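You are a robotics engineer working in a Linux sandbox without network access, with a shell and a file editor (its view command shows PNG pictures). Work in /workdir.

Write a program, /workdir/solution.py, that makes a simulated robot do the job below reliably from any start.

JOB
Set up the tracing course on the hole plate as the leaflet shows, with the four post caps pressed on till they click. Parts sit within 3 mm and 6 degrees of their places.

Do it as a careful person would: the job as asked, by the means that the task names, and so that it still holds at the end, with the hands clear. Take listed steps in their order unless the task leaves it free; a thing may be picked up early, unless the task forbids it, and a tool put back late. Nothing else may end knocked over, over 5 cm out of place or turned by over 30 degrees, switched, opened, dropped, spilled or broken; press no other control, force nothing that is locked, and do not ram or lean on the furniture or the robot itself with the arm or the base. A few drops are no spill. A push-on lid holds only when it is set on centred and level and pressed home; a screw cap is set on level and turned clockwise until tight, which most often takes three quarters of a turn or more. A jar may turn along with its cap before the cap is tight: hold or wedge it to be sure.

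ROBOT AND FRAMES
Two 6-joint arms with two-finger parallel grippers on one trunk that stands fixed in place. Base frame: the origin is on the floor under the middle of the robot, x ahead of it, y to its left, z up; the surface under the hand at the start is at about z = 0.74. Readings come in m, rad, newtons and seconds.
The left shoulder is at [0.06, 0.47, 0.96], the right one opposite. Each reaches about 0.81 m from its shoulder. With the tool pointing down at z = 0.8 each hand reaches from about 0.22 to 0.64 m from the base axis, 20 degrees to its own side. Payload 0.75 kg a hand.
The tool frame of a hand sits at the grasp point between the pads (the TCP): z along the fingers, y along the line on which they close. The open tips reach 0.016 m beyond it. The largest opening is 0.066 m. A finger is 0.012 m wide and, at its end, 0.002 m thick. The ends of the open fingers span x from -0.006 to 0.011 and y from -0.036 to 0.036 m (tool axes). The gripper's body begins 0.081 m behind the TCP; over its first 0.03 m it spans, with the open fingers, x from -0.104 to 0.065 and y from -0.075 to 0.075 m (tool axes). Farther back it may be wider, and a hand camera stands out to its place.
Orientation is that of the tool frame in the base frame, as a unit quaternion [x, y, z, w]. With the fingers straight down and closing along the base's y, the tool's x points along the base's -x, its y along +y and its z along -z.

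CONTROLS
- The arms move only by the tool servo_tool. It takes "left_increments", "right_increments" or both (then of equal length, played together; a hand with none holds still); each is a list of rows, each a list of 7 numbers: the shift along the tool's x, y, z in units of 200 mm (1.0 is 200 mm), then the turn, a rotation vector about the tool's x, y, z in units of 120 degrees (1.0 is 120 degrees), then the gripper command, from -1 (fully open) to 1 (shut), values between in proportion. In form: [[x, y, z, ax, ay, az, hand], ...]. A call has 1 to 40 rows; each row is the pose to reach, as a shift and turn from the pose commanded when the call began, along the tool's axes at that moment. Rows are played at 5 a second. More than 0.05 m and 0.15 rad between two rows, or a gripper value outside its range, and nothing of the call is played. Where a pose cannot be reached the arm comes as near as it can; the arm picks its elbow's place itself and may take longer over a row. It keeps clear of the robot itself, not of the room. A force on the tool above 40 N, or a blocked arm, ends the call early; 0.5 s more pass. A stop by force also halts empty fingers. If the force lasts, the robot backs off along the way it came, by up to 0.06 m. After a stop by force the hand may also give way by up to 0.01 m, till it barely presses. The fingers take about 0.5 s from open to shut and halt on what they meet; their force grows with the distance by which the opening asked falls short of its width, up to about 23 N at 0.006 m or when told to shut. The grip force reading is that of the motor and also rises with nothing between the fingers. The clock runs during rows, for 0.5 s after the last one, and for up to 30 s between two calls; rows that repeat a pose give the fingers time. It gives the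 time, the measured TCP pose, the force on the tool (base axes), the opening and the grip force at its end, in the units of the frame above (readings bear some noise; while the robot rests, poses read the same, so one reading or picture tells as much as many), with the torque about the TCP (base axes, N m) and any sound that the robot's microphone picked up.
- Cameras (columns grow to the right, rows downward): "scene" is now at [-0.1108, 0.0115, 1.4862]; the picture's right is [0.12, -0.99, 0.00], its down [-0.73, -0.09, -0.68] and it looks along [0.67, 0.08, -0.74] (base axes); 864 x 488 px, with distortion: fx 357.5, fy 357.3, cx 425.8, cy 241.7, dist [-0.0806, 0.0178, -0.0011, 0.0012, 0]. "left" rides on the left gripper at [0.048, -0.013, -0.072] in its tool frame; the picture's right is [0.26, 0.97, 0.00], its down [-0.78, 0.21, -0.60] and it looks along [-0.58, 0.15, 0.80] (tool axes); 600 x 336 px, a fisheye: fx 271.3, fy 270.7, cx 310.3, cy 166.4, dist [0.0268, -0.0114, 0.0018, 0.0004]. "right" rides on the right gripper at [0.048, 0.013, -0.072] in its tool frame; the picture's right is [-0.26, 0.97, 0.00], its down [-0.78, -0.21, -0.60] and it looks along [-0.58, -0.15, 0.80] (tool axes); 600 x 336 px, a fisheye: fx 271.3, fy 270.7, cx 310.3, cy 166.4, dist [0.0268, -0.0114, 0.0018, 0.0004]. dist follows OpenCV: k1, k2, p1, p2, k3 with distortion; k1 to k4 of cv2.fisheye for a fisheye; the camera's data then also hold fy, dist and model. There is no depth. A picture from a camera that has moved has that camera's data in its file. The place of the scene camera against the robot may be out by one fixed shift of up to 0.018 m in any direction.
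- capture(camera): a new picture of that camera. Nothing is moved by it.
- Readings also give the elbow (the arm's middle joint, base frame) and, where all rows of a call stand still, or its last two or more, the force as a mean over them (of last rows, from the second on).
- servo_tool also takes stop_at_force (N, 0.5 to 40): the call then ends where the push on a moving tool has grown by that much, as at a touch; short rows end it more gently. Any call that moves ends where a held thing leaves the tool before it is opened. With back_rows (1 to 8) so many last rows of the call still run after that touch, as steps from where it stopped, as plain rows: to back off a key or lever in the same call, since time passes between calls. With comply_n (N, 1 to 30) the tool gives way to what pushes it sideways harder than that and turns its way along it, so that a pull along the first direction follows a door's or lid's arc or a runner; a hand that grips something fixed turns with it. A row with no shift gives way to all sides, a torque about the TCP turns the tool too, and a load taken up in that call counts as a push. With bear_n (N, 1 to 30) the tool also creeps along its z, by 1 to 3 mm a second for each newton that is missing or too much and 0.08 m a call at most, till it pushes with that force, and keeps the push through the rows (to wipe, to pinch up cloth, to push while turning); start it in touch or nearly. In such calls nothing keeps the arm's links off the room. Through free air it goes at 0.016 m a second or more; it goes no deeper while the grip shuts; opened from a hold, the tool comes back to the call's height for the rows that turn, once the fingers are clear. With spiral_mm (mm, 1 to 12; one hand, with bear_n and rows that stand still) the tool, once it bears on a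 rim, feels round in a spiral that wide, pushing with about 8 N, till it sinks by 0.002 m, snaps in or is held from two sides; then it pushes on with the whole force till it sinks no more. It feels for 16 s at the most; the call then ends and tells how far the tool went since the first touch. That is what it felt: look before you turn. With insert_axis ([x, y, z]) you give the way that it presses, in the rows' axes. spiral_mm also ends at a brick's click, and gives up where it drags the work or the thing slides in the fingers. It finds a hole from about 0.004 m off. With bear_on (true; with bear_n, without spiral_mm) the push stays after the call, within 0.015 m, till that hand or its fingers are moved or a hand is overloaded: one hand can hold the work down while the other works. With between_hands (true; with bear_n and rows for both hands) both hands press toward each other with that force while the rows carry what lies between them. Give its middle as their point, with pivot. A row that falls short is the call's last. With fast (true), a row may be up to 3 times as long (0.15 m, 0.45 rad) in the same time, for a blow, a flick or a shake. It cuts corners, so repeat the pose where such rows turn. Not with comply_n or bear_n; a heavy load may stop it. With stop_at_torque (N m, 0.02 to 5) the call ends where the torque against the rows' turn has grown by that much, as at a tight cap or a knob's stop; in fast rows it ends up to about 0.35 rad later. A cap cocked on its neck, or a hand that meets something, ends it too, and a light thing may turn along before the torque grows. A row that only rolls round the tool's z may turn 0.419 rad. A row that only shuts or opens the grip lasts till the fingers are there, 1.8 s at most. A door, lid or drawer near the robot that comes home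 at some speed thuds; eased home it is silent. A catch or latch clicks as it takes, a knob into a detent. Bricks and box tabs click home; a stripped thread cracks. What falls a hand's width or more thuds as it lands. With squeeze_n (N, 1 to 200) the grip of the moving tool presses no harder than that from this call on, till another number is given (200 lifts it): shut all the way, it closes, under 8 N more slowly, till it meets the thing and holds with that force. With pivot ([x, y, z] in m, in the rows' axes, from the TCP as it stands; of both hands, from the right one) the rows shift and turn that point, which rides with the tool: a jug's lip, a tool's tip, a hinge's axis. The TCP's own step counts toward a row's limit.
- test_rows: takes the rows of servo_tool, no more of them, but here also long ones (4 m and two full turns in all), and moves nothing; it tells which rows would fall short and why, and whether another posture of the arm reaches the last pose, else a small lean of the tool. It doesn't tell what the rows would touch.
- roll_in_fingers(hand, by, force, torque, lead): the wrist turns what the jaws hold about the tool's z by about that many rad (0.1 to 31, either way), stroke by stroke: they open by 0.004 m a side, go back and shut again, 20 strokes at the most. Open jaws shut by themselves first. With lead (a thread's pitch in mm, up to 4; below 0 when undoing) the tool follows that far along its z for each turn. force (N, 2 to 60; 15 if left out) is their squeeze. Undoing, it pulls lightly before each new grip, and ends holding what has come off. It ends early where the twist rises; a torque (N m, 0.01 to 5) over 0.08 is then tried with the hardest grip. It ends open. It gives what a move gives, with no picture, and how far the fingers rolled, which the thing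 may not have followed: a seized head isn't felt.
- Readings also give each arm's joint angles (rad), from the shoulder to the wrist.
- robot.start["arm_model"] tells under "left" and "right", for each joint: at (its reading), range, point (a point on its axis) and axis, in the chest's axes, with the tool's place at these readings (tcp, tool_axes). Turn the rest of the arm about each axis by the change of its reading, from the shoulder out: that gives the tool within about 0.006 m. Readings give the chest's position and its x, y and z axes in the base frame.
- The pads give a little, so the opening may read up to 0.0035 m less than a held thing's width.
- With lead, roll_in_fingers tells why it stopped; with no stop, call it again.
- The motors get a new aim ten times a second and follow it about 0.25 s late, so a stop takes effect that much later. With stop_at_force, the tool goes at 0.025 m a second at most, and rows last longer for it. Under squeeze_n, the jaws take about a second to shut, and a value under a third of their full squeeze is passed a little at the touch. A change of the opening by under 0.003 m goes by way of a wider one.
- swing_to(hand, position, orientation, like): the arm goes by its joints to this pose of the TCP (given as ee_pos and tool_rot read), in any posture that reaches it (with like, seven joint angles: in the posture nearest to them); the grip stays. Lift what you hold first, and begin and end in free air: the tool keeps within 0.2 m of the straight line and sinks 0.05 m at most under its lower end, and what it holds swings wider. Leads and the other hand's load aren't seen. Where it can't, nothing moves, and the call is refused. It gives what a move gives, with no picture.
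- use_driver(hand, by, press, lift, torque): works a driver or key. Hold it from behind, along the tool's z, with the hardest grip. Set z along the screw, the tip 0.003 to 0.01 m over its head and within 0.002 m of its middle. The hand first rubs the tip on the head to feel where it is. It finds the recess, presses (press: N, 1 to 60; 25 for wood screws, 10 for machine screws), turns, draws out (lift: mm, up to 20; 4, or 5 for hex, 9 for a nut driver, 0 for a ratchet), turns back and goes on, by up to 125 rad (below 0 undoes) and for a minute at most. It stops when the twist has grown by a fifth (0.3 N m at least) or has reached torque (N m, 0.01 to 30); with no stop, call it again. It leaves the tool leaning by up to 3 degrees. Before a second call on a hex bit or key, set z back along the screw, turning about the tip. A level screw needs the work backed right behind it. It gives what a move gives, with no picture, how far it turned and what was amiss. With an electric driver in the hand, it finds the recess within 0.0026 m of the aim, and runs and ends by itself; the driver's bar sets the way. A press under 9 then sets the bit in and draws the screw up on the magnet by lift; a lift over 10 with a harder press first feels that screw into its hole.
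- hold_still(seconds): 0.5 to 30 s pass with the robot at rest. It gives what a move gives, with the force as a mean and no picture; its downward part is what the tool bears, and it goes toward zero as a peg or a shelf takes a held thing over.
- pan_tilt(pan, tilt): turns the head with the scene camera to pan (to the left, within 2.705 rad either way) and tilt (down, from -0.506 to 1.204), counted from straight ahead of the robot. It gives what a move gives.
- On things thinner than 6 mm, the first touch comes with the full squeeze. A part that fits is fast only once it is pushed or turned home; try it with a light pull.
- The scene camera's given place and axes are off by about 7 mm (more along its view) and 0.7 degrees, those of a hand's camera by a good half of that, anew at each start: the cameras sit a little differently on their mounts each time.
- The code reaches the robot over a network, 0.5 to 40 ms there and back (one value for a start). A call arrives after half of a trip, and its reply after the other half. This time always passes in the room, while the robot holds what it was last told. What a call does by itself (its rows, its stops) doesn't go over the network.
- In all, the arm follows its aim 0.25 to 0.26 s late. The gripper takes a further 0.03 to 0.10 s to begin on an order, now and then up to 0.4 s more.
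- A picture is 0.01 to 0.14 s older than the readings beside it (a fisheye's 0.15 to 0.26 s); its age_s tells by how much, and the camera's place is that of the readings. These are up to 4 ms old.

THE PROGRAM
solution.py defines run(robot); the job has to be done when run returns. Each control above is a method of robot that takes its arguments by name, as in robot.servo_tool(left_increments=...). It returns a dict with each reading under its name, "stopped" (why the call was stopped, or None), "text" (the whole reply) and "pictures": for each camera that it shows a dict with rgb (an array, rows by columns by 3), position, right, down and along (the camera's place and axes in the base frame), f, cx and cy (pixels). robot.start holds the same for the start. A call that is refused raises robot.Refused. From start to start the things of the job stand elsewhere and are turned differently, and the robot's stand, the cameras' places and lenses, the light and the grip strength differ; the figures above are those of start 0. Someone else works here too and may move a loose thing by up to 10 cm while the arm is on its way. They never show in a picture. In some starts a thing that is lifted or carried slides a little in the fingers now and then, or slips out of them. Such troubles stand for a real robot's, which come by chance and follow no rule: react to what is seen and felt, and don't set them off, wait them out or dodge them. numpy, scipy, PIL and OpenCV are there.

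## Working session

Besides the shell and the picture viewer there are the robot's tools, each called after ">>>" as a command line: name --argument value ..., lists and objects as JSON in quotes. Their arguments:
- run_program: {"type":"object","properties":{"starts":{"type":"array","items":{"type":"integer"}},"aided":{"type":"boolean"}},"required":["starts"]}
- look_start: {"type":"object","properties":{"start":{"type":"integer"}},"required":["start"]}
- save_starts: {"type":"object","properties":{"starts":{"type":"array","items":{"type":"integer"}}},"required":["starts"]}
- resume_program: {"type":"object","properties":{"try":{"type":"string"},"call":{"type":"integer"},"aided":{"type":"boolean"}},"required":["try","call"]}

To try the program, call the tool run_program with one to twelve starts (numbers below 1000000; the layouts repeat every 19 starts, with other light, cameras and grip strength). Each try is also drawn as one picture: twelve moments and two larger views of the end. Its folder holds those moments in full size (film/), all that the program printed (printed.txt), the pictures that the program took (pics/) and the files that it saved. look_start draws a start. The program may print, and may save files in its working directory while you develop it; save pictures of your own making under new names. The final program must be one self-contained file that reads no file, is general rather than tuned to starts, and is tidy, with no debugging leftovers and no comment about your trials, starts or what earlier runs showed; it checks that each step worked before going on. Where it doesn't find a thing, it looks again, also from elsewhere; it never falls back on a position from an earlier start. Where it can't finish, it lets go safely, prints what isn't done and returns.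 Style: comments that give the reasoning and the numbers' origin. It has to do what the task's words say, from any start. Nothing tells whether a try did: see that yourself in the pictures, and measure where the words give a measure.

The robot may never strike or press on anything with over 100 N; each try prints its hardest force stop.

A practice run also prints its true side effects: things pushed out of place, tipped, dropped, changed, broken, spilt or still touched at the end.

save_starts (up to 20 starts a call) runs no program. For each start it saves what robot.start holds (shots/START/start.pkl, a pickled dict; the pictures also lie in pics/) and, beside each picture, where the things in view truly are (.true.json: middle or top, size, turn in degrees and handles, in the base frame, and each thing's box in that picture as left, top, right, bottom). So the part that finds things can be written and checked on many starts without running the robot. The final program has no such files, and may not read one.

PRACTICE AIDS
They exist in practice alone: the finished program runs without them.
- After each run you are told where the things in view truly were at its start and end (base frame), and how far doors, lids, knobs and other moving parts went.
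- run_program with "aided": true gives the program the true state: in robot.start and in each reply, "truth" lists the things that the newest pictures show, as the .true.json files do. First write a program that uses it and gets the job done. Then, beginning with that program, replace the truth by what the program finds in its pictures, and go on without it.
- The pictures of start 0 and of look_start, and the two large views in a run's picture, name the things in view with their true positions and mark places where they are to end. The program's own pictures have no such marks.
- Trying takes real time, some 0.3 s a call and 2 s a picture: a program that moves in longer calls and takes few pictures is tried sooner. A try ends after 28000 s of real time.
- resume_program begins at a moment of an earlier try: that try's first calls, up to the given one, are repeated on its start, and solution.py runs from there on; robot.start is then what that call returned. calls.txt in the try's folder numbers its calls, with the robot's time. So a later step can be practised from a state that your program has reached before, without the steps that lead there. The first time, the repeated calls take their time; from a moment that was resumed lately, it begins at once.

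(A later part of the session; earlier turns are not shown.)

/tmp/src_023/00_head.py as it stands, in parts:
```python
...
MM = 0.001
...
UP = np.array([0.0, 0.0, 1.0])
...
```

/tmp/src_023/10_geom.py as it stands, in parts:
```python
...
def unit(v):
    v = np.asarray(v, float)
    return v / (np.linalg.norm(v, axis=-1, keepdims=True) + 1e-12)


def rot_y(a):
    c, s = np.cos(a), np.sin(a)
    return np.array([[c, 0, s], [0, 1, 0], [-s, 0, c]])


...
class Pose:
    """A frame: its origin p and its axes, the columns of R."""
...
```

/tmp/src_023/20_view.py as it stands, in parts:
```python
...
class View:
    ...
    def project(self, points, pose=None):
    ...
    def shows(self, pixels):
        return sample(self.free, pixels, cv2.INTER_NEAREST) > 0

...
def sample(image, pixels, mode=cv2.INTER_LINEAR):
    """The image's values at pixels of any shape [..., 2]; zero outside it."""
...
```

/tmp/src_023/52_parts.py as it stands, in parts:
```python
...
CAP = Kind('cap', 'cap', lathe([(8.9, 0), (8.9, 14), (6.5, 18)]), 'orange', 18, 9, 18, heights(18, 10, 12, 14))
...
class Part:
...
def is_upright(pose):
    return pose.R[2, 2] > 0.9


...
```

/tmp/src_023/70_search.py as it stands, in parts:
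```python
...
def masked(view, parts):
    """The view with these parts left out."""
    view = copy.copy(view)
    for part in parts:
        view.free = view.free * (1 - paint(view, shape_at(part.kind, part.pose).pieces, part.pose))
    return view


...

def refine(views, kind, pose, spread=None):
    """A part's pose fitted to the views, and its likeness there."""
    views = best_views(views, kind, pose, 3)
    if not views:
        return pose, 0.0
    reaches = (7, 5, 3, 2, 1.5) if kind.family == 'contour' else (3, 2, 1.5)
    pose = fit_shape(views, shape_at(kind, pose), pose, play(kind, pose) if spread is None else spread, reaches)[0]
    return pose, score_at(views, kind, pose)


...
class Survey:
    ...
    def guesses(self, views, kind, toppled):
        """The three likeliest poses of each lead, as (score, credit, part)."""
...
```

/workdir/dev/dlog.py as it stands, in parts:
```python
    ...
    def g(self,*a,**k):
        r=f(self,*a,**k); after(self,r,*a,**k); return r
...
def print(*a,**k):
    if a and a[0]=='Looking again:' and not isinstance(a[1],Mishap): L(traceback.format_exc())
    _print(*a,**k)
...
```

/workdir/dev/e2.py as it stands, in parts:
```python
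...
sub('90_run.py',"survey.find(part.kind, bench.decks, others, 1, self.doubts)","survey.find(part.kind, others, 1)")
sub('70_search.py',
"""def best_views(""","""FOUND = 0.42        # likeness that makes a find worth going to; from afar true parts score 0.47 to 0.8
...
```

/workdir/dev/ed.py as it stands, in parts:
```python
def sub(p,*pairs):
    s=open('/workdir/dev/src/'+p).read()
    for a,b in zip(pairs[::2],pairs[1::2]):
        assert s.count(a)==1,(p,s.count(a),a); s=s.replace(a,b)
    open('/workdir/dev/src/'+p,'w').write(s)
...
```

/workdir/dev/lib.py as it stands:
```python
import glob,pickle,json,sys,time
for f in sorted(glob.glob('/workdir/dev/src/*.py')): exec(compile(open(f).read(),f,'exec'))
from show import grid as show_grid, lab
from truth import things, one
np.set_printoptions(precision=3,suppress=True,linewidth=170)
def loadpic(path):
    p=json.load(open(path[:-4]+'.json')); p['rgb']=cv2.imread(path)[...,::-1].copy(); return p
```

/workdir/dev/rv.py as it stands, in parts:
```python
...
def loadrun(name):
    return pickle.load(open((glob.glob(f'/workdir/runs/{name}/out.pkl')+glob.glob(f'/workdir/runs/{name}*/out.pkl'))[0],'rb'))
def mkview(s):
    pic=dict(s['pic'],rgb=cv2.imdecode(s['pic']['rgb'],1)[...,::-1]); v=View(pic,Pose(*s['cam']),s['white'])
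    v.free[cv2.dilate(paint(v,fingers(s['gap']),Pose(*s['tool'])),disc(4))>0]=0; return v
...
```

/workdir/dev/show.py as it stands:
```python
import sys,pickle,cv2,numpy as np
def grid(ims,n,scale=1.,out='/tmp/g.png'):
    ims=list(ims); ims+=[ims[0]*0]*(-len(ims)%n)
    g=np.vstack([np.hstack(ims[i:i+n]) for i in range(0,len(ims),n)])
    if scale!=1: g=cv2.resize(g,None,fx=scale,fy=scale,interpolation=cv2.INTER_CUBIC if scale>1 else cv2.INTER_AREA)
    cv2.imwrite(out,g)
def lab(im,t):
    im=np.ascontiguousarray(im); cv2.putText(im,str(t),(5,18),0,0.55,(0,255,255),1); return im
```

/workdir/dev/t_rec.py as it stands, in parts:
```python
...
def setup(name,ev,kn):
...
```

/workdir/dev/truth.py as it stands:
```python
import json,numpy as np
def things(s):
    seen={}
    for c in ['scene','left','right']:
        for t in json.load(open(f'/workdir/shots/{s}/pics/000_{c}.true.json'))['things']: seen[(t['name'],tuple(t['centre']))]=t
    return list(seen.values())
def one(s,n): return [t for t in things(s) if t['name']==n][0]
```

```bash
cd /workdir/runs; grep -v "settle rot" 023_start73/log.txt | awk '/^t=1556/{p=1} /^t=1822/{p=0} /^t=1919/{p=1} /^t=2275/{p=0} p' | grep -vE "plate \(|spot|seat|^survey|^    [a-z]+ c" | cut -c1-400; grep -v "settle rot" 023_start72/log.txt | awk '/^t=.*wave/{p=1} /^t=.*arch/{p=0} p' | grep -vE "plate \(|spot|seat|^survey|^    [a-z]+ c" | cut -c1-400
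```

```text
t=1556 wave contour at B1-E1 left tilt 30 turn 150 pad [35.5  0.  21. ] cost 3.2 from [564 198 770] to [478 -23 792] q [ 42  58  50 -31  74  98] [ 61  59  44 -28  63  68] open [19. 19.]
    #276 inhand [-0.1  0.4 -0.3] [-0.8 -0.1 -0.1] 0.69 gap 4.0
    #277 inhand [-0.  -0.4  0.5] [0.3 0.5 0.3] 0.73 gap 4.0
      feel True #285 aim [0. 0.] swing 3 [-0.2,0.2,0.5;5.7,3.2|0] [-0.2,-0.2,0.1;3.8,1.5|1] [0.1,1.7,1.2;0.5,-1.3|1] [-0.1,-1.4,0.7;2.6,-3.2|1] ~[0.9,1.0,1.3;-1.4,-7.0|-2] [0.7,0.3,0.8;-1.1,-7.3|-0] ~[-0.8,-1.8,-1.8;-3.9,-10.7|-2] [0.4,-0.6,-0.6;-7.6,-13.4|-1]
      press aim [ 0.5 -0.6 -2.5] got [-1.   0.2  1. ] sink 28.0 rot [-0.7  2.7  0.1] F [-4  8  6] -0.1,-0.6,17.3|1 0.2,-0.7,11.5|1 0.6,-1.5,8.0|3 0.6,0.2,3.8|4 1.6,-0.0,3.5|7
    #286 inhand [ 0.1 -0.8  1.9] [1.  1.4 0.9] 0.54 gap 4.0
    #287 inhand [-0.1  0.2 -1.1] [-0.5 -0.8 -0.2] 0.75 gap 4.0
      feel False #299 aim [-0.4  0.8] swing 9 [-1.1,2.5,2.3;1.8,3.3|0] [-0.7,2.7,3.1;1.3,2.4|1] [-0.9,2.8,2.9;0.7,1.3|2] [-1.2,1.7,3.5;4.5,0.1|2] [-0.8,1.9,2.7;1.9,-1.6|0] [-0.8,3.3,3.1;0.9,-1.6|1] [-0.9,1.8,3.3;5.3,-1.6|2] [-0.8,3.4,3.2;5.0,-1.6|3] [-1.1,3.8,3.3;4.7,-1.8|4] [-1.2,2.5,3.0;4.1,-1.7|4] [-0.9,3.6,3.6;2.7,-1.6|5] [-1.3,1.3,2.9;7.2,-1.7|5]
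    #300 inhand [-0.6  0.8  2.2] [ 1.7  3.1 -0.9] 0.74 gap 3.8
      feel False #302 aim [0.  0.4] swing 17 [-0.9,1.6,1.7;5.7,-1.5|1] [-0.1,0.7,0.6;7.9,-2.1|1]
    #303 inhand [-0.1  0.9  3.5] [ 2.   3.3 -1.7] 0.68 gap 4.1
!! MISHAP the wave contour does not sit in the fingers as it should
      put_back aim [-178.7 -157.4  -24.8] got [-178.3 -156.9  -19. ] sink 28.0 rot [-0.5  0.  49. ] F [-4  1 13] 1.7,-0.7,17.8|3 -0.8,-0.3,12.6|4 -2.9,-0.4,6.2|3 -0.1,-0.6,5.9|7
t=1919 arch contour at B1-B4 left tilt 45 turn 165 pad [35.5  0.  27. ] cost 4.1 from [511 210 771] to [560 -49 800] q [ 48  59  54 -41  87 120] [ 37  57  51  42  42 -65] open [19. 19.]
    #337 inhand [-0.5  0.3 -0.5] [-0.   0.  -0.3] 0.73 gap 3.6
    #338 inhand [-0.2 -0.   0. ] [0.  0.2 0.1] 0.71 gap 3.6
      feel False #344 aim [0. 0.] swing 15 [0.7,-0.3,-0.2;1.7,4.2|0] [-0.4,-0.1,-0.1;1.7,0.6|-1] [-0.7,-1.0,-0.9;1.5,-0.4|0] ~[-0.8,-3.6,1.6;0.0,-3.9|-1] [0.1,-1.6,0.2;0.3,-5.2|-1] ~[-5.0,-7.9,4.9;10.4,-11.9|-1]
    #345 inhand [-0.  -0.3 -0.4] [-0.5 -0.4  0.1] 0.67 gap 3.6
      feel False #347 aim [0. 0.] swing 15 [4.1,5.7,-2.7;-0.3,3.5|-2] [-3.0,-1.0,1.4;6.3,-2.9|3]
    #348 inhand [0.1 1.5 1.9] [ 2.   2.  -1.2] 0.72 gap 3.7
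      feel False #350 aim [0. 0.] swing 18 [1.0,1.2,0.2;4.4,-1.3|0] [-0.7,0.1,0.7;2.5,-6.2|-3]
    #351 inhand [-3.3  3.7  7.3] [ 3.  10.2 -4.5] 0.73 gap 3.8
!! MISHAP the arch contour does not sit in the fingers as it should
      put_back aim [255.8 -77.8 -33. ] got [254.5 -78.1 -30. ] sink 20.0 rot [ -2.9   0.3 139.7] F [-7  5 11] 0.0,-0.0,11.9|-0 0.6,-1.0,6.2|1 0.8,-1.1,2.9|3 0.9,-1.0,3.0|7
    #359 plate None
t=2142 arch contour at B1-B4 left tilt 45 turn 165 pad [35.5  0.  27. ] cost 4.8 from [511 211 769] to [560 -48 800] q [ 48  59  54 -41  87 120] [ 37  57  52  43  42 -65] open [19. 19.]
    #371 inhand [ 0.5  0.1 -0.4] [ 0.  -0.4 -0.2] 0.71 gap 3.9
    #372 inhand [-0.8 -0.   0.1] [-0.1  0.5  0.1] 0.68 gap 3.9
      feel True #380 aim [0. 0.] swing 2 [0.9,-0.6,-0.7;2.5,4.6|0] [-1.7,-1.6,-1.2;2.8,3.0|1] [-0.3,-1.5,-0.0;2.2,2.3|1] ~[-0.3,-3.9,1.9;2.2,-1.1|-0] ~[-0.6,1.7,-0.0;1.5,-2.4|-1] ~[1.5,0.7,0.4;-4.7,-5.1|-2] [0.4,-0.2,-1.3;-6.3,-3.8|-0] ~[1.2,1.4,0.5;-11.6,-7.4|-2]
      press aim [ 1.3  0.9 -2.5] got [ 1.   1.1 -2.1] sink 20.0 rot [-0.8 -2.3 -0.3] F [-3  2  2] 1.0,0.1,10.1|-0 0.9,-0.4,5.3|0 0.8,-0.4,0.6|0 0.2,-0.4,0.5|-0 -0.1,-0.2,0.4|-0
    #381 inhand [-1.4  0.1  0.6] [0.2 2.  0.3] 0.60 gap 3.9
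    #382 check True [ 0.3 -2.1  0. ]
t=634 wave contour at B1-E1 left tilt 45 turn 180 pad [35.5  0.  27. ] cost 4.8 from [621 244 770] to [495 -59 792] q [   5   59   53   48   72 -105] [ 65  65  37 -46  65  81] open [19. 19.]
    #93 inhand [ 0.1 -0.3  0.6] [0.4 0.5 0.3] 0.74 gap 4.0
    #94 inhand [-0.1 -0.   0. ] [-0.1  0.1 -0.1] 0.75 gap 4.0
      feel False #98 aim [0. 0.] swing 8 [0.4,-0.2,0.1;1.2,1.8|-0] [-1.2,0.5,0.8;1.7,0.9|-2] ~[-0.3,0.2,-2.8;2.7,-3.7|-3] ~[-0.3,0.9,-2.4;3.1,-10.5|-4]
    #99 inhand [-0.5  0.1  2. ] [-0.2  2.4 -0.2] 0.78 gap 4.0
      feel False #100 aim [-0.4 -1.6] swing 16 [-1.4,-5.9,-1.5;15.8,2.1|-1]
    #101 inhand [ 0.1 -0.1 -0. ] [ 0.1 -0.2  0.2] 0.72 gap 3.9
!! MISHAP the wave contour does not sit in the fingers as it should
      put_back aim [-133.8 -297.8  -24.6] got [-135.9 -297.8  -21.4] sink 28.0 rot [  0.6   0.7 -93.3] F [-6  2  6] -1.7,-0.1,7.6|-1 0.9,-0.3,4.5|-1 1.9,0.2,3.3|1 2.1,-0.0,3.2|3
t=791 stage wave contour left tilt 10 turn -165 pad [35.5  0.  21. ] cost 1.9 from [622 244 769] to [338 -51 740] q [ 16  57  48   9  69 -66] [ 59  49  70   3  51 -18] open [19. 19.]
    #122 inhand [ 0.4 -2.2  1.2] [-1.   0.3  1.9] 0.76 gap 3.9
      press aim [ 0.   0.  -2.5] got [-0.8 -0.9  0.1] sink 0.0 rot [-0.1  0.  -0.2] F [-6  9 10] -0.1,0.3,4.2|1 1.0,-0.7,2.7|2 0.9,-0.8,2.6|5
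    #123 inhand [-0.5  2.8  2.4] [ 1.   3.1 -2.8] 0.76 gap 3.9
    #124 check True [-1.5 -2.5 -0.7]
t=850 wave contour at B1-E1 right tilt 10 turn 0 pad [0.  0.  7.5] cost 1.1 from [336 -53 740] to [495 -59 792] q [ 55  41  89   7  41 -38] [46 57 47 -7 70 46] open [36. 36.]
    #127 inhand [ 0.1  0.2 -0.1] [ 1.   0.  -0.2] 0.56 gap 21.2
    #128 inhand [ 1.   0.  -0.2] [ 0.5  0.6 -0.1] 0.56 gap 21.2
      feel True #133 aim [0. 0.] swing 2 [-1.6,1.6,-0.8;7.8,0.1|1] [-0.4,-1.5,-0.7;4.7,-2.5|-3] [-0.8,-0.8,-0.9;2.5,-1.5|-2] [0.1,0.2,0.5;1.8,-1.1|-1] ~[-1.0,-1.6,-2.0;-2.0,-5.7|-1] [1.8,1.5,1.4;-3.7,-5.7|-0] [1.1,1.7,2.0;-5.2,-6.9|1]
      press aim [ 1.2  1.9 -2.5] got [ 1.9  2.1 -1.7] sink 28.0 rot [0.4 1.2 0.1] F [-10  -9  11] -0.8,-0.6,15.9|-1 0.2,0.5,11.3|-0 0.1,0.0,5.9|0 1.0,0.8,2.3|2 0.9,0.2,2.1|3 0.6,0.2,0.9|6 0.7,0.2,0.8|8
    #134 inhand [-0.4  0.   0.6] [-0.1 -0.9 -0.1] 0.58 gap 21.2
    #135 check True [-0.1  0.1  0. ]
```

```bash
cd /workdir/runs; grep -v "settle rot" 023_start74/log.txt | awk '/^t=.*ring/{p=1} /^t=.*cap/{p=0} p' | grep -vE "plate \(|^survey" | cut -c1-260 | head -60
```

```text
t=550 ring at E4 right tilt 48 turn 0 pad [0.  0.  7.8] cost 3.1 from [385 178 762] to [ 551 -123  800] q [64 65 48 -9 20 12] [ 27  41  89  74  27 -98] open [34. 34.]
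    #112 spot [ 4.2  2.8 -0.1] [0. 0. 0.] 0.76
    #113 spot [-0.4  0.8 -0.1] [0. 0. 0.] 0.76
    #114 inhand [-0.4 -1.  -0.3] [ 0.3  0.  -0. ] 0.62 gap 17.5
    #115 inhand [ 1.5  0.2 -0.5] [ 0.4 -0.5  0. ] 0.65 gap 17.5
    #115 seat [ 0.7  0.6 -0.2] holes 0 nb [-0.5  0.6 -0.3]
      feel_in aim [ 0.  0. 14.] got [ 1.9 -0.7 19. ] sink 20.0 rot [ 0.6  0.  -0.1] F [-4 -3  9] 0.1,-1.0,6.8|1 -0.5,0.5,5.1|3 1.5,1.4,5.0|5~
    #116 inhand [-0.3 -0.4  0.1] [-0.1  0.1 -0. ] 0.64 gap 17.5
    #116 seat [ 1.   0.7 -0.1] holes 0 nb [ 1.   0.7 -0.1]
      feel_in aim [-0.4 -0.  14. ] got [ 1.8 -1.4 18.7] sink 20.0 rot [ 0.4 -0.2 -0.6] F [-5 -2  8] 1.5,-0.1,5.3|1 1.3,0.8,4.9|3 2.3,1.3,4.7|4~
    #117 inhand [ 1.9  0.1 -0.5] [-0.1 -0.3 -0. ] 0.66 gap 17.5
    #117 seat [ 0.9  0.8 -0. ] holes 1 nb [ 0.1  0.8 -0. ]
      feel_in aim [-0.4 -0.  14. ] got [ 1.4 -1.1 18.3] sink 20.0 rot [ 0.5  0.5 -0.2] F [-5 -2 11] 1.0,0.2,5.9|0 1.9,0.6,4.3|2 1.5,0.7,4.3|4 1.8,1.2,4.3|5~
    #118 inhand [ 0. -0. -0.] [ 0.3 -0.7 -0. ] 0.61 gap 17.5
    #118 seat [1.1 0.7 0.1] holes 1 nb [-0.3  0.8  0.2]
      feel_in aim [-0.4  0.4 14. ] got [ 1.3 -0.9 18.5] sink 20.0 rot [ 0.5 -0.5  0.2] F [-6 -4  9] -0.7,-0.5,4.6|-0 0.5,0.5,4.1|2 1.9,0.8,4.5|4
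    #119 inhand [-0.4  0.   0.2] [ 0.4 -0.3  0. ] 0.59 gap 17.5
    #119 seat [ 1.   0.7 -0.2] holes 0 nb [ 1.   0.7 -0.2]
      feel_in aim [-0.4  0.4 14. ] got [ 0.9 -0.2 18.6] sink 20.0 rot [ 0.5 -0.5  0.1] F [-5 -3  9] 0.6,-0.3,5.4|0 1.2,0.4,4.6|3 1.1,0.9,4.6|5~
    #120 inhand [ 0.5  0.  -0.2] [ 0.2 -0.2 -0. ] 0.57 gap 17.5
    #120 seat [1.  0.7 0.1] holes 0 nb [-0.1  0.8  0.2]
      feel_in aim [-0.8  0.4 14. ] got [ 1.6 -1.1 18.3] sink 20.0 rot [ 0.5  0.3 -0.2] F [ 2  0 11] -0.4,0.2,5.1|-0 0.9,0.7,4.2|2 1.0,1.6,4.3|4 2.4,1.5,4.3|6~
    #121 inhand [-0.3 -0.   0.2] [ 0.3 -0.3  0. ] 0.62 gap 17.5
    #121 seat [1.  0.7 0. ] holes 0 nb [1.  0.7 0. ]
      feel_in aim [-0.8  0.4 14. ] got [ 1.1 -0.1 18.3] sink 20.0 rot [ 0.2 -0.5  0.3] F [-6 -4  8] 0.4,0.2,6.1|1 1.2,0.8,4.3|2 1.3,1.4,4.3|5
    #122 inhand [-0.2 -0.   0.1] [-0. -0.  0.] 0.59 gap 17.5
    #122 seat [1.  0.5 0. ] holes 0 nb [-0.2  0.6  0. ]
      feel_in aim [-1.2  0.4 14. ] got [ 1.5 -1.4 18.6] sink 20.0 rot [ 0.  -0.3 -0.1] F [-1 -1  7] 0.2,-0.4,4.6|1 1.8,0.7,4.8|4 2.8,1.6,4.6|4~
    #123 inhand [-0.2  0.2  0.1] [ 0.2 -0.   0. ] 0.57 gap 17.5
    #123 seat [1.5 0.7 0.1] holes 0 nb [1.5 0.7 0.1]
      feel_in aim [-1.2  0.4 14. ] got [ 0.6 -0.6 18.7] sink 20.0 rot [ 0.3 -0.4 -0.4] F [-5 -3  6] 0.5,-0.6,4.5|-0 1.7,0.0,4.6|3 1.7,1.2,4.7|5~
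    #124 inhand [ 1.4 -0.3 -0.5] [-0.2 -0.2  0. ] 0.61 gap 17.5
    #124 seat [1.2 0.7 0.3] holes 0 nb [0.1 0.7 0.3]
      feel_in aim [-1.2  0.4 14. ] got [ 1.2 -0.3 18. ] sink 20.0 rot [-0.  -0.6 -0.1] F [-4 -2  7] 1.3,-0.1,5.4|1 1.3,1.1,3.7|2 1.7,1.8,4.0|4
    #125 inhand [-0.4  0.2  0.2] [ 0.  -0.1 -0. ] 0.50 gap 17.5
    #125 seat [1.1 0.7 0.3] holes 0 nb [1.1 0.7 0.3]
      feel_in aim [-1.2  0.4 14. ] got [ 1.4  0.1 17.8] sink 20.0 rot [ 0.3 -0.3 -0.2] F [-4 -1  9] 0.1,0.4,5.4|-0 0.4,1.4,4.0|1 1.5,1.2,4.2|3 1.5,2.2,3.8|5~
    #126 inhand [-1.5  0.2  0.5] [ 0.2  0.4 -0. ] 0.52 gap 17.5
    #126 seat [1.2 0.6 0.5] holes 0 nb [-0.1  0.6  0.5]
      feel_in aim [-1.2  0.4 14. ] got [ 1.4 -0.3 18.3] sink 20.0 rot [0.5 0.1 0. ] F [-4 -2 10] 0.7,-0.3,5.7|0 1.4,0.4,4.2|2 1.4,1.3,4.0|4 1.8,2.0,4.3|6~
    #127 inhand [-0.9  0.3  0.3] [ 0.3  0.1 -0. ] 0.64 gap 17.5
    #127 seat [ 0.9  0.6 -0. ] holes 0 nb [ 0.9  0.6 -0. ]
!! MISHAP the ring does not go in
      feel_in aim [197.4 282.9 -36.1] got [196.6 282.3 -37.2] sink 20.0 rot [ 0.1  0.3 -3.3] F [-2 -4  4] -0.2,-0.4,3.3|-1 0.6,-0.2,1.5|-0 0.2,0.1,1.3|-0 0.2,0.2,1.1|0 0.2,0.5,1.1|1 0.2,-1.0,-1.1|0
      press aim [196.6 282.3 -40.6] got [197.8 282.1 -38. ] sink 20.0 rot [-0.  -0.1 -3.3] F [-2 -7 10] 0.0,-0.0,2.6|2 0.6,0.9,2.6|3 0.7,1.0,2.7|5
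    cap [370, -300, 761]; cap [371, -350, 761]; cap [370, -250, 762]; cap [369, -401, 762]; ring [387, 246, 762]; ring [386, 177, 762]
t=1028 ring at E4 right tilt 48 turn 0 pad [0.  0.  7.8] cost 3.8 from [386 177 762] to [ 551 -125  800] q [64 65 48 -9 20 11] [ 27  41  89  74  27 -98] open [34. 34.]
    #144 spot [ 4.   3.1 -0. ] [0. 0. 0.] 0.76
    #145 spot [-0.5  0.6  0.1] [0. 0. 0.] 0.73
    #146 inhand [-0.7 -0.8  0.3] [0.6 0.  0. ] 0.58 gap 17.6
    #147 inhand [ 0.1 -0.5 -0.1] [-0.2 -0.  -0. ] 0.59 gap 17.6
    #147 seat [1.1 1.3 0.1] holes 0 nb [ 0.1  1.2 -0. ]
      feel_in aim [ 0.  0. 14.] got [-0.5  0.6 14.4] sink 20.0 rot [-0.1  0.2 -0.3] F [-5 -2  3] -0.9,-0.2,4.7|-1 -0.8,-0.2,0.4|0
      press aim [-0.5  0.6 -2.5] got [ 0.3 -0.3 -0.6] sink 20.0 rot [ 0.3  0.2 -0.6] F [-6 -3 10] 1.5,0.3,12.5|1 1.1,0.2,7.9|1 0.3,0.3,2.4|1 1.2,0.5,2.0|2 1.0,0.5,2.0|3 1.2,0.3,1.9|6
    #148 seat [ 0.1  0.3 -0.1] holes 5 nb [0.1 0.2 0.1]
    #148 check True [-0.7  0.6  0. ]
t=1004 stage ring left tilt 10 turn 0 pad [0.  0.  7.8] cost 0.3 from [387 246 762] to [275  34 740] q [ 34  24 117   2  29  -8] [64 38 94 -1 37  5] open [34. 34.]
    #149 spot [0.7 0.2 0. ] [0. 0. 0.] 0.83
    #150 spot [ 0.8  0.2 -0. ] [0. 0. 0.] 0.79
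    #151 spot [ 0.1  0.1 -0.2] [0. 0. 0.] 0.79
```

```bash
cd /workdir/runs; grep -B8 -A12 MISHAP 023_start75/log.txt | grep -vE "plate \(" | cut -c1-260; echo; grep -B8 -A22 MISHAP 023_start64/log.txt | grep -vE "plate \(" | cut -c1-260; echo;  grep -B8 -A12 MISHAP 023_start60/log.txt | grep -vE "plate \(" | cut -c1-260
```

```text
      press aim [-1.2  0.5 -2.5] got [ 0.4 -0.1 -0.1] sink 20.0 rot [0.4 2.1 0.4] F [-6 -5  8] -0.2,0.1,12.7|-2 0.0,-0.2,8.2|1 0.6,0.3,3.3|1 1.4,1.0,2.5|2 1.5,1.0,2.4|5
    #112 inhand [ 1.4  0.  -0.2] [-0.2 -1.5 -0.1] 0.74 gap 21.2
    #113 seat [ 0.1  0.4 -0.6] holes 9 nb [-0.2 -0.3 -0.4]
    #113 check True [ 0.5 -2.6  0. ]
t=742 ring at E1 left tilt 15 turn 0 pad [0.  0.  7.8] cost 1.6 from [380 195 762] to [479  38 800] q [ 41  25 116   0  24   1] [47 50 59 -4 57 14] open [34. 34.]
    #114 spot [ 1.1 -0.1 -0. ] [0. 0. 0.] 0.79
    #115 spot [ 2.4 -1.5  0. ] [0. 0. 0.] 0.21
!! MISHAP the ring is not between the fingers
survey #132 plate [493.9 -45.3 762. ] 145.4 front 0.285 back 0.648 boards [([479.4, -330.3], 0), ([481.6, 221.1], 0)]
    cap [400, -406, 760]; cap [401, -354, 761]; cap [400, -305, 761]; cap [340, -193, 748]L; ring [391, 257, 762]; ring [430, 226, 762]
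t=857 ring at E1 left tilt -10 turn 0 pad [0.  0.  7.8] cost 2.1 from [430 226 762] to [479  38 800] q [33 40 85  1 64  3] [ 43  55  49   7  69 137] open [34. 34.]
    #132 spot [-0.6  0.5 -0.1] [0. 0. 0.] 0.83
    #133 spot [-0.3 -0.3 -0.2] [0. 0. 0.] 0.75
    #134 inhand [ 0.1  0.6 -0.4] [ 0.1 -0.1  0. ] 0.72 gap 18.8
    #135 inhand [-0.2 -0.   0.3] [ 0.2 -0.1  0. ] 0.72 gap 18.8

    #38 spot [0.5 0.2 0.5] [ 0.1  0.  -1.5] 0.72
    #39 inhand [-0.6 -0.7  0. ] [-0.5  0.3  0. ] 0.64 gap 18.6
      press aim [ 2.5  0.  -0. ] got [-0.5  0.1  0. ] sink 0.0 rot [0.1 0.6 0.2] F [-6 -7 13] -0.5,-0.4,3.1|0 -0.3,-0.1,3.0|2 -0.1,-0.1,3.0|7
    #40 spot [-0.5 -0.6 -0. ] [-0. -0. -1.] 0.73
    #40 check True [-0.5 -0.6 -0. ]
t=268 finish cone at F3 right tilt 48 turn 0 pad [ 0.  0. 23.] cost 0.8 from [ 411 -114  750] to [537  35 748] q [ 64  57  67 -41  77 -53] [ 44  58  62  31  14 -37] open [34. 34.]
    #41 spot [0.1 0.4 0. ] [-0. -0.  0.] 0.74
    #42 spot [-0.3 -0.4  0. ] [ 0.   0.  -0.6] 0.09
!! MISHAP the finish cone is not between the fingers
survey #59 plate [581.2 -56.5 762. ] 104.5 front 0.348 back 0.700 boards [([542.9, -333.7], 0), ([545.1, 216.8], 0)]
    arch c [580, 217, 771]; wave c [634, 217, 772]; zigzag [525, 216, 771]; gauge  [486, -559, 740]; teach  [384, -204, 741]; cap [463, -408, 761]; cap [463, -358, 762]; cap [463, -308, 762]; cap [463, -258, 762]; ring [456, 182, 763]; ring [456, 252, 762]; po
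t=341 finish cone at F3 right tilt 48 turn 0 pad [ 0.  0. 23.] cost 1.6 from [ 442 -170  750] to [537  35 748] q [ 58  51  82 -46  67 -52] [ 44  58  62  31  14 -37] open [34. 34.]
    #59 spot [-0.1 -0.2 -0. ] [-0.  -0.  -0.5] 0.72
    #60 spot [-0.6  0.1  1.2] [ 0.1  0.1 -0.3] 0.75
    #61 inhand [ 0.   0.2 -0.2] [ 0.2 -1.5 -0. ] 0.75 gap 18.4
    #62 inhand [0.  0.1 0.1] [-0.1 -0.5  0. ] 0.66 gap 18.4
    #62 seat [ 0.8  0.1 -0.1] holes 10 nb None
      feel_in aim [0. 0. 8.] got [ 1.7 -0.4 14.7] sink 14.0 rot [-0.1 -1.4 -0.1] F [-4 -4  8] 1.2,0.7,6.6|0 1.3,1.2,6.7|2 1.3,1.2,6.7|4
    #63 inhand [ 0.6 -0.3 -0.3] [-0.1  0.5  0. ] 0.67 gap 18.4
    #63 seat [ 0.6  0.2 -0.3] holes 10 nb None
      feel_in aim [-0.4 -0.   8. ] got [-0.7  0.1  8.3] sink 14.0 rot [ 0.1  0.8 -0. ] F [-4 -4  4] -0.1,-0.7,5.3|0 -0.3,-0.2,0.3|0
      press aim [-0.7  0.1 -2.5] got [-0.3  0.2  0.5] sink 14.0 rot [0.1 0.6 0.1] F [-13 -12  12] 0.1,-0.0,5.3|0 0.2,0.3,3.2|2 0.2,0.4,3.0|5
    #64 seat [ 0.2  0.2 -0.2] holes 16 nb None
    #64 check True [ 0.3 -0.1  0. ]
t=393 gauge ball at D3 right tilt 25 turn 0 pad [ 0.  0. 23.] cost 0.2 from [ 486 -559  740] to [557 -42 748] q [ -7  26 119 -41  14  61] [40 59 50  3 46 -6] open [34. 34.]

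      press aim [ 0.1 -0.4 -2.5] got [ 0.3 -0.5 -0.3] sink 14.0 rot [-0.3  0.9  0.1] F [-5 -6 13] -0.3,0.1,4.6|-1 0.2,0.3,2.3|2 0.3,0.2,2.2|8
    #75 seat [-0.1 -0.   0.1] holes 8 nb [0.1 0.1 0. ]
    #75 check True [ 0.5 -0.7  0. ]
t=192 zigzag contour at B4-E4 left tilt 30 turn 0 pad [-20.    0.    1.5] cost 2.1 from [457 211 770] to [ 377 -111  792] q [  20   32  108   49   35 -101] [ 70  62  42 -28  61  65] open [36. 31.]
    #76 spot [-0.1 -1.3 -1.4] [-0.4  0.2 -0. ] 0.66
    #77 spot [0.2 0.3 0.4] [-0.2 -0.  -0.2] 0.55
      >> 524.2 ['stopped in row 2 (left hand): the held thing left the tool; the commanded pose is now the measured one']
!! MISHAP the left arm was stopped: stopped in row 2 (left hand): the held thing left the tool; the commanded pose is now the measured one
survey #94 plate [392.4 -52.  762. ] 164.8 front 0.233 back 0.616 boards [([427.8, -327.6], 0), ([476.7, 214.2], 9)]
    arch c [512, 220, 769]; wave c [566, 228, 769]; zigzag [455, 212, 767]; cap [346, -401, 762]; cap [348, -302, 762]; cap [348, -352, 762]; cap [348, -252, 762]; ring [384, 236, 762]; ring [394, 166, 763]
t=562 zigzag contour at B4-E4 left tilt 20 turn 165 pad [35.5  0.  21. ] cost 2.9 from [455 212 767] to [ 377 -110  792] q [ 21  32  98  26  50 -92] [ 67  58  43 -13  64  42] open [19. 19.]
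    #94 spot [-2.8 -3.5  0.3] [-2.  -0.5 -0.7] 0.54
    #95 spot [ 0.8 -2.5  0.1] [ 0.9 -1.   0.2] 0.61
      settle rot [-1.9  0.5 -0.2] -0.5,1.2,-0.2|-0 0.5,-0.8,0.6|0
    #96 spot [0.1 0.2 0.3] [ 0.1 -0.2 -0.1] 0.59
    #97 inhand [ 3.1 -0.5  2.8] [-0.6  1.7 -1.1] 0.73 gap 3.6
```

```bash
cd /workdir/dev; python3 rv.py 023_start58 238 239 240 242 243 244 264 355 356 z; cp /tmp/g.png /tmp/g1.png; grep -n "heard" ../runs/023_start58/log.txt | tail
```

```text
286:      >> 1470.2 ['heard: snap']
301:      >> 1513.6 ['heard: snap']
315:      >> 1549.9 ['heard: snap']
416:      >> 2164.3 ['heard: snap']
```

View /tmp/g.png

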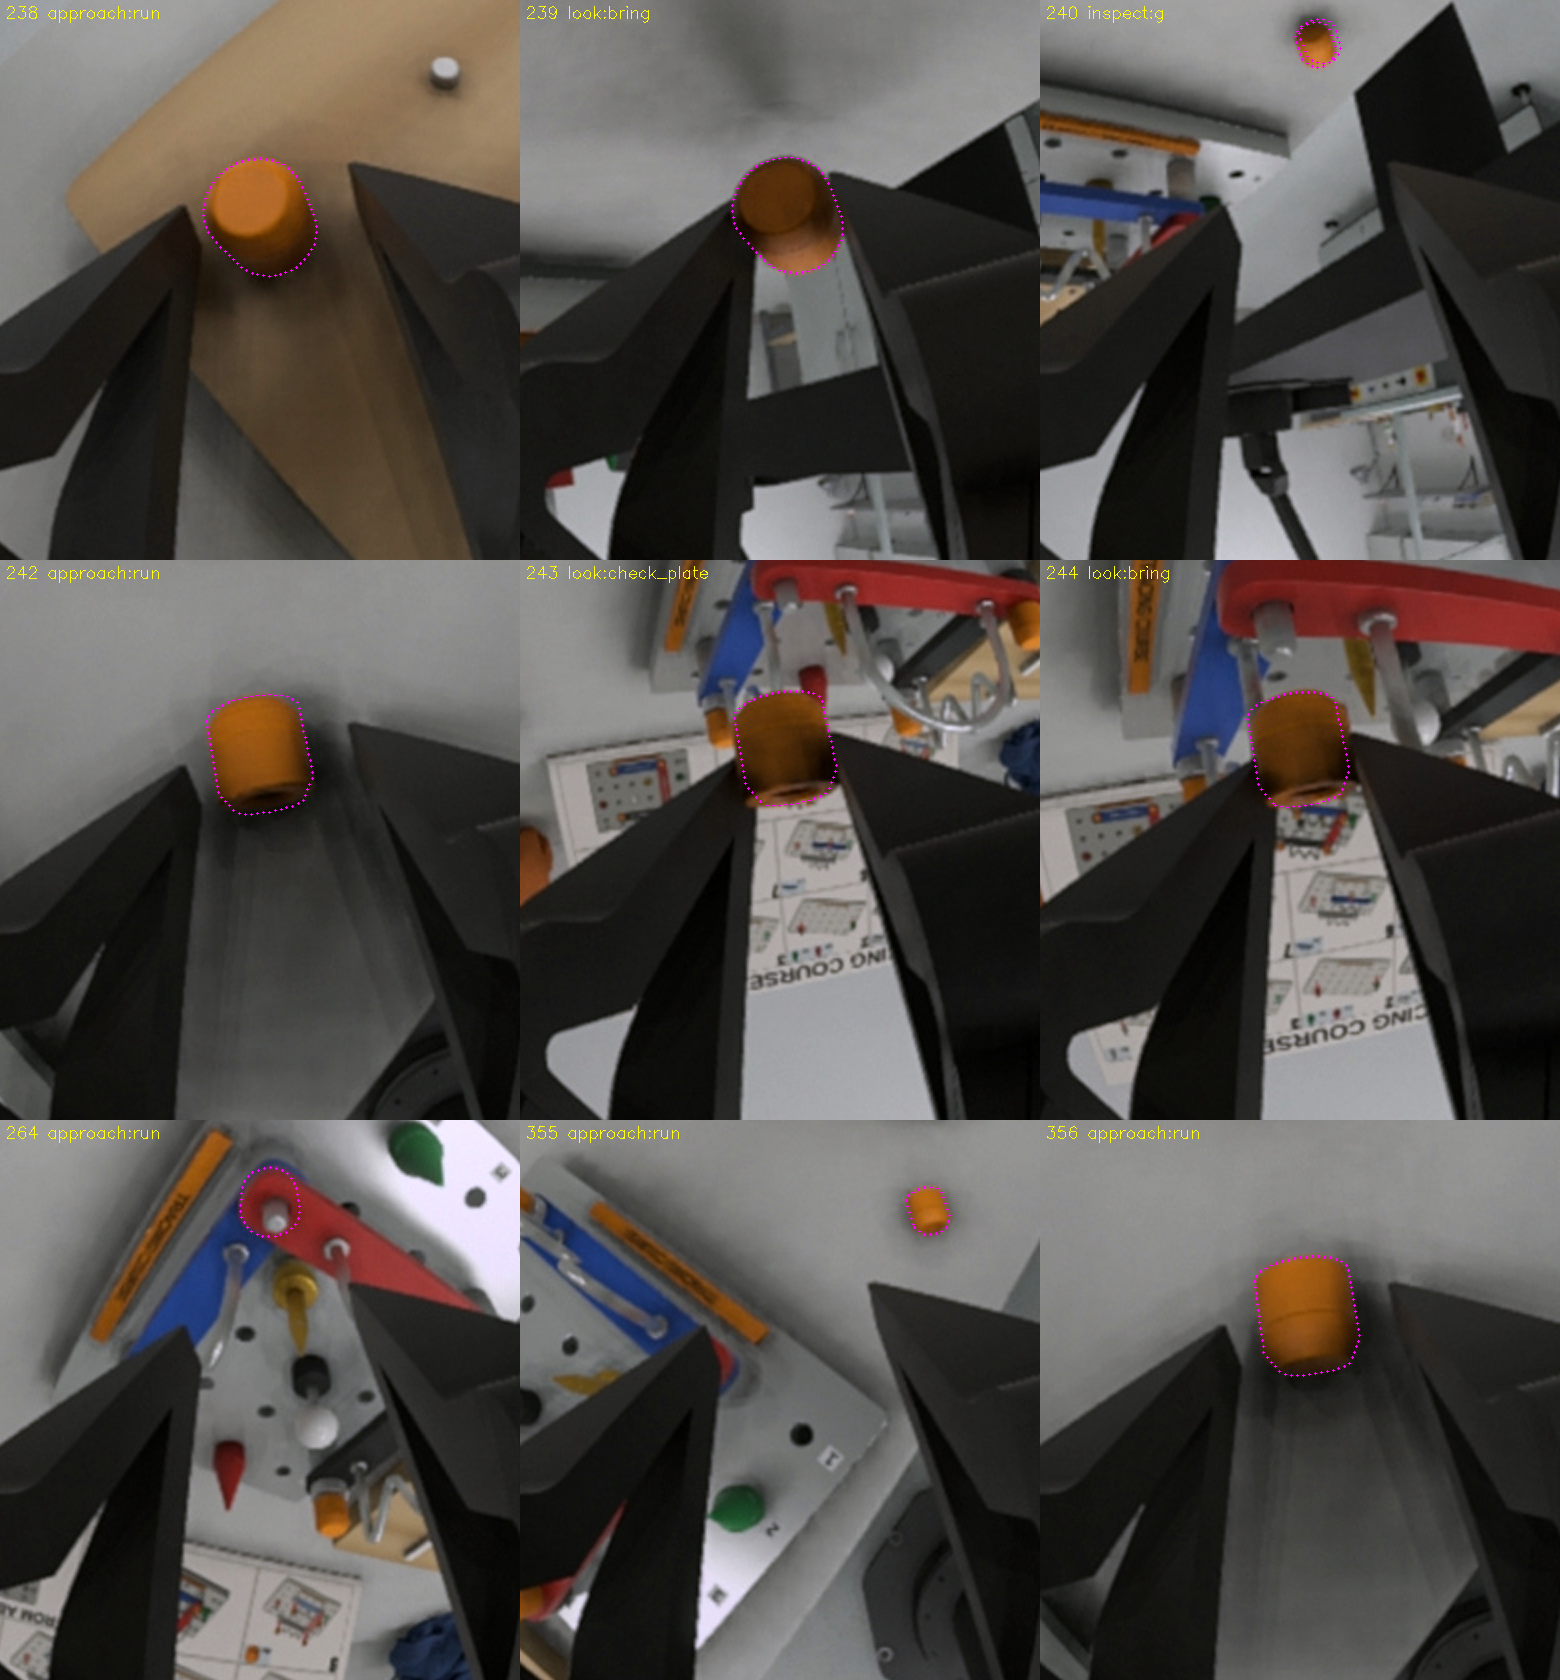

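```bash
cd /workdir/dev; cat t_rec.py; cat lib.py | head -40; cat ed.py
```

```text
from rv import *
def setup(name,ev,kn):
    d=loadrun(name); e=d['events'][int(ev)]
    views=[mkview(s) for s in d['shots'][e['n']-16:e['n']]]
    b=Bench(Pose(*e['plate'])); sv=Survey(views,b,[]); b.boards=sv.boards(); b.front=sv.front_edge()
    kind=[k for k in KINDS.values() if k.name.startswith(kn)][0]
    for p in e['parts']:
        if p[2] is not None or p[0]!=kind.name:
            P=Part(KINDS[p[0]],Pose(*p[1])); P.step=None if p[2] is None else COURSE[p[2]]; b.parts.append(P)
    return d,views,b,sv,kind
def show(legs):
    return None if not legs else ' | '.join('%s t%.0f u%.0f pad%s c%.1f to%s%s'%(l.side[0],l.grip.tilt/DEG,heading(np.cross(l.grip.pose.R[:,1],UP))/DEG,(l.grip.pad/MM)[[0,2]].round(),l.cost-LEG_COST,(l.target.p/MM).round(),'' if is_upright(l.target) else 'L') for l in legs)
if __name__=='__main__':
  for name in sys.argv[1:]:
    d,views,b,sv,kind=setup(*name.split(':')); t0=time.time()
    print(name,'patches',[((m/MM).round(),l,round(r,3)) for m,l,r in sv.patches(kind)])
    F=sv.find(kind,b.parts,1); b.parts+=F; b.complete()
    print('  %.0fs'%(time.time()-t0),[((p.middle/MM).round(),p.pose.R[2].round(2),round(refine(views,kind,p.pose)[1],2)) for p in F],flush=True)
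    if F:
        t0=time.time(); step=[s for s in COURSE if s.kind is kind and s not in [p.step for p in b.parts]][0]
        print('  ',show(Planner(b,{s:Calibration(s,x) for s,x in d['cal'].items()},F[0]).route(b.place(step))),'%.0fs'%(time.time()-t0))
import glob,pickle,json,sys,time
for f in sorted(glob.glob('/workdir/dev/src/*.py')): exec(compile(open(f).read(),f,'exec'))
from show import grid as show_grid, lab
from truth import things, one
np.set_printoptions(precision=3,suppress=True,linewidth=170)
def loadpic(path):
    p=json.load(open(path[:-4]+'.json')); p['rgb']=cv2.imread(path)[...,::-1].copy(); return p
def sub(p,*pairs):
    s=open('/workdir/dev/src/'+p).read()
    for a,b in zip(pairs[::2],pairs[1::2]):
        assert s.count(a)==1,(p,s.count(a),a); s=s.replace(a,b)
    open('/workdir/dev/src/'+p,'w').write(s)
def between(p,a,b,new):
    s=open('/workdir/dev/src/'+p).read(); i=s.index(a); j=s.index(b,i) if b else len(s)
    open('/workdir/dev/src/'+p,'w').write(s[:i]+new+s[j:])
```

```bash
cd /workdir/dev; python3 - <<'E'
import sys; sys.path.append('/workdir/dev')
from ed import *
sub('70_search.py',
'''def refine(views, kind, pose, spread=None):
''','''def hollowness(views, point, axes):
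    """Evidence from all views that a cap's end, with its middle here and facing along the axes' z, has the hole.

    The hole is about half as bright as the face round it; the closed end is even.
    """
    angles = np.linspace(0, 2 * np.pi, 12, endpoint=False)
    circle = np.c_[np.cos(angles), np.sin(angles)] @ axes[:, :2].T
    evidence = 0.0
    for view in views:
        sight = view.pose.p - point
        pixels = view.project(point + np.array([2, 5.5])[:, None, None] * MM * circle)
        if unit(sight) @ axes[:, 2] > 0.35 and view.shows(pixels).all():
            inner, outer = sample(view.grey, pixels)
            evidence += (0.82 - np.mean(np.sort(inner)[:6]) / (np.median(outer) + 1)) * (sight @ axes[:, 2]) / (sight @ sight)
    return evidence


def hole_down(views, pose):
    """A cap's outline is much the same end for end, so its hole has to tell which end is which."""
    flipped = pose * Pose(CAP.height * UP, rot_y(np.pi))
    return max((pose, flipped), key=lambda way: hollowness(views, way.p, -way.R))


def refine(views, kind, pose, spread=None):
''')
E
cat > t_cap.py <<'E'
from rv import *
import gc
for name in sys.argv[1:]:
    d=loadrun(name)
    for ev in ([0] if '58' not in name and '73' not in name else range(len(d['events']))):
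        e=d['events'][ev]; caps=[Pose(*p[1]) for p in e['parts'] if p[0]=='cap' and p[2] is None]
        if not caps or (ev and all(is_upright(c) for c in caps)): continue
        views=[mkview(s) for s in d['shots'][e['n']-16:e['n']]]; out=[]
        for c in caps:
            f=c*Pose(CAP.height*UP,rot_y(np.pi)); out.append('z%+.0f: %.2f/%.2f'%(c.R[2,2],hollowness(views,c.p,-c.R),hollowness(views,f.p,-f.R)))
        print(name,ev,' | '.join(out),flush=True); del views; gc.collect()
E
python3 t_cap.py 023_start{58,60,62,64,67,68,72,73,74,75} 022_start{39,44,56} 021_start37
```

```text
023_start58 0 z-1: -1.64/0.00 | z+1: 0.00/-1.97 | z+1: 0.00/-1.35 | z+1: 0.00/-1.03
023_start58 1 z-1: -0.67/0.00 | z+1: 0.00/-0.77 | z+1: 0.00/-2.03 | z+1: 0.00/-1.82
023_start58 2 z-1: -2.08/0.00 | z+1: 0.00/-1.33 | z+1: 0.00/-1.63 | z+1: 0.00/-0.99
023_start58 8 z-0: 0.00/-0.12
023_start60 0 z+1: 0.00/-1.85 | z+1: 0.00/-1.90 | z+1: 0.00/-1.90 | z+1: 0.00/-2.07
023_start62 0 z+1: 0.00/-2.09 | z+1: 0.00/-2.18 | z+1: 0.00/-1.47 | z+1: 0.00/-1.47
023_start64 0 z+1: 0.00/-2.72 | z+1: 0.00/-3.07 | z+1: 0.00/-2.61 | z+1: 0.00/-1.52
023_start67 0 z+1: 0.00/-1.80 | z+1: 0.00/-2.05 | z+1: 0.00/-1.41 | z+1: 0.00/-1.51
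023_start68 0 z+1: 0.00/-1.85 | z+1: 0.00/-1.53 | z+1: 0.00/-1.80 | z+1: 0.00/-1.02
023_start72 0 z+1: 0.00/-1.87 | z+1: 0.00/-1.99 | z+1: 0.00/-1.49 | z+1: 0.00/-1.69
023_start73 0 z+1: 0.00/-1.93 | z+1: 0.00/-1.62 | z+1: 0.00/-2.01 | z-1: -1.89/0.00
023_start73 1 z+1: 0.00/-1.23 | z+1: 0.00/-1.61 | z+1: 0.00/-1.95 | z-1: -1.81/0.00
023_start73 2 z+1: 0.00/-1.40 | z+1: 0.00/-2.36 | z+1: 0.00/-2.27 | z-1: -2.09/0.00
023_start73 3 z+1: 0.00/-2.23 | z+1: 0.00/-1.47 | z+1: 0.00/-1.87 | z-1: -1.98/0.00
023_start73 4 z+1: 0.00/-1.92 | z+1: 0.00/-1.78 | z+1: 0.00/-1.66 | z-1: -2.00/0.00
023_start73 5 z+1: 0.00/-0.78 | z+1: 0.00/-1.63 | z+1: 0.00/-1.96 | z-1: -1.99/0.00
023_start73 7 z+1: 0.00/-2.24 | z+1: 0.00/-1.38 | z+1: 0.00/-1.92 | z+0: 0.75/0.00
023_start74 0 z+1: 0.00/-1.81 | z+1: 0.00/-2.22 | z+1: 0.00/-1.84 | z+1: 0.00/-2.28
023_start75 0 z+1: 0.00/-1.98 | z+1: 0.00/-2.21 | z+1: 0.00/-2.25 | z-0: 0.72/0.05
022_start39 0 z+1: 0.00/-1.63 | z+1: 0.00/-1.91 | z+1: 0.00/-2.05 | z+1: 0.00/-1.53
022_start44 0 z+1: 0.00/-1.63 | z+1: 0.00/-1.73 | z+1: 0.00/-2.35 | z+1: 0.00/-1.80
022_start56 0 z+1: 0.00/-1.48 | z+1: 0.00/-2.05 | z+1: 0.00/-1.57 | z+1: 0.00/-2.22
021_start37 0 z+1: 0.00/-1.94 | z+1: 0.00/-2.22 | z+1: 0.00/-2.27 | z+1: 0.00/-2.13
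```

```bash
cd /workdir/dev; cat > t_cap2.py <<'E'
from t_rec import *
import gc
for name in sys.argv[1:]:
    d,views,b,sv,kind=setup(*name.split(':'),'cap'); res=[]
    for top in (False,True):
        clear=[masked(v,b.parts if top else []) for v in views]
        for sc,cr,p in sorted(sv.guesses(clear,kind,top),key=lambda g:-g[0])[:17]:
            pose,s=refine(clear,kind,p.pose); res.append((s,pose,Part(kind,pose).middle))
    out=[]; seen=[]
    for s,pose,m in sorted(res,key=lambda r:-r[0]):
        if s<0.4 or any(np.linalg.norm(m-o)<0.02 for o in seen): continue
        seen.append(m); near=[r for r in res if np.linalg.norm(r[2]-m)<0.02]
        f=lambda t:max([r[0] for r in near if t(r[1].R[2,2])],default=0)
        out.append('(%d,%d) U%.2f L%.2f D%.2f'%(m[0]*1e3,m[1]*1e3,f(lambda z:z>.9),f(lambda z:abs(z)<.9),f(lambda z:z<-.9)))
    print(name,' | '.join(out),flush=True); del d,views,sv,clear; gc.collect()
E
(python3 t_cap2.py 023_start{58:0,58:8,60:0,62:0,64:0,67:0,68:0} > /tmp/a.txt &  python3 t_cap2.py 023_start{72:0,73:0,73:7,74:0,75:0,75:1} 022_start56:0 022_start44:0 > /tmp/b.txt; wait); sleep 20; cat /tmp/a.txt /tmp/b.txt
```

```text
023_start58:0 (415,-460) U0.73 L0.62 D0.73 | (415,-411) U0.73 L0.64 D0.72 | (411,-362) U0.70 L0.61 D0.69 | (409,-311) U0.69 L0.55 D0.65
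023_start58:8 (502,-6) U0.69 L0.00 D0.00 | (487,-126) U0.67 L0.00 D0.00 | (383,8) U0.64 L0.00 D0.00 | (337,-228) U0.58 L0.63 D0.00
023_start60:0 (348,-402) U0.76 L0.61 D0.74 | (347,-302) U0.74 L0.60 D0.73 | (348,-351) U0.73 L0.58 D0.72 | (348,-252) U0.72 L0.57 D0.70
023_start62:0 (398,-357) U0.71 L0.60 D0.64 | (399,-305) U0.69 L0.58 D0.63 | (398,-256) U0.69 L0.52 D0.52 | (399,-205) U0.68 L0.52 D0.52
023_start64:0 (462,-408) U0.74 L0.57 D0.73 | (462,-308) U0.72 L0.58 D0.71 | (462,-358) U0.72 L0.57 D0.71 | (462,-257) U0.69 L0.58 D0.67
023_start67:0 (402,-297) U0.74 L0.63 D0.66 | (403,-348) U0.73 L0.60 D0.65 | (401,-248) U0.70 L0.53 D0.54 | (400,-197) U0.69 L0.57 D0.51
023_start68:0 (408,-199) U0.73 L0.58 D0.69 | (408,-349) U0.71 L0.61 D0.71 | (408,-299) U0.70 L0.61 D0.68 | (408,-250) U0.69 L0.62 D0.68
023_start72:0 (403,-346) U0.74 L0.60 D0.67 | (402,-296) U0.74 L0.62 D0.72 | (402,-246) U0.72 L0.61 D0.70 | (402,-195) U0.72 L0.61 D0.71
023_start73:0 (400,-409) U0.76 L0.63 D0.73 | (400,-309) U0.74 L0.61 D0.73 | (400,-359) U0.74 L0.61 D0.72 | (401,-259) U0.72 L0.58 D0.71
023_start73:7 (398,-409) U0.72 L0.62 D0.73 | (401,-309) U0.70 L0.59 D0.68 | (400,-359) U0.69 L0.60 D0.69 | (504,62) U0.54 L0.60 D0.00
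023_start74:0 (369,-300) U0.73 L0.61 D0.72 | (368,-350) U0.73 L0.57 D0.69 | (369,-249) U0.73 L0.57 D0.71 | (368,-400) U0.72 L0.61 D0.65
023_start75:0 (399,-405) U0.73 L0.60 D0.60 | (399,-355) U0.71 L0.58 D0.63 | (399,-305) U0.70 L0.58 D0.61 | (341,-202) U0.56 L0.59 D0.00
023_start75:1 (399,-403) U0.73 L0.66 D0.66 | (400,-354) U0.73 L0.59 D0.65 | (399,-304) U0.72 L0.59 D0.71 | (340,-203) U0.58 L0.61 D0.00
022_start56:0 (400,-354) U0.76 L0.64 D0.70 | (400,-405) U0.75 L0.61 D0.65 | (400,-304) U0.74 L0.64 D0.69 | (341,-202) U0.58 L0.61 D0.00
022_start44:0 (360,-454) U0.76 L0.64 D0.69 | (374,-315) U0.75 L0.63 D0.70 | (360,-354) U0.74 L0.58 D0.69 | (360,-404) U0.74 L0.62 D0.66
```

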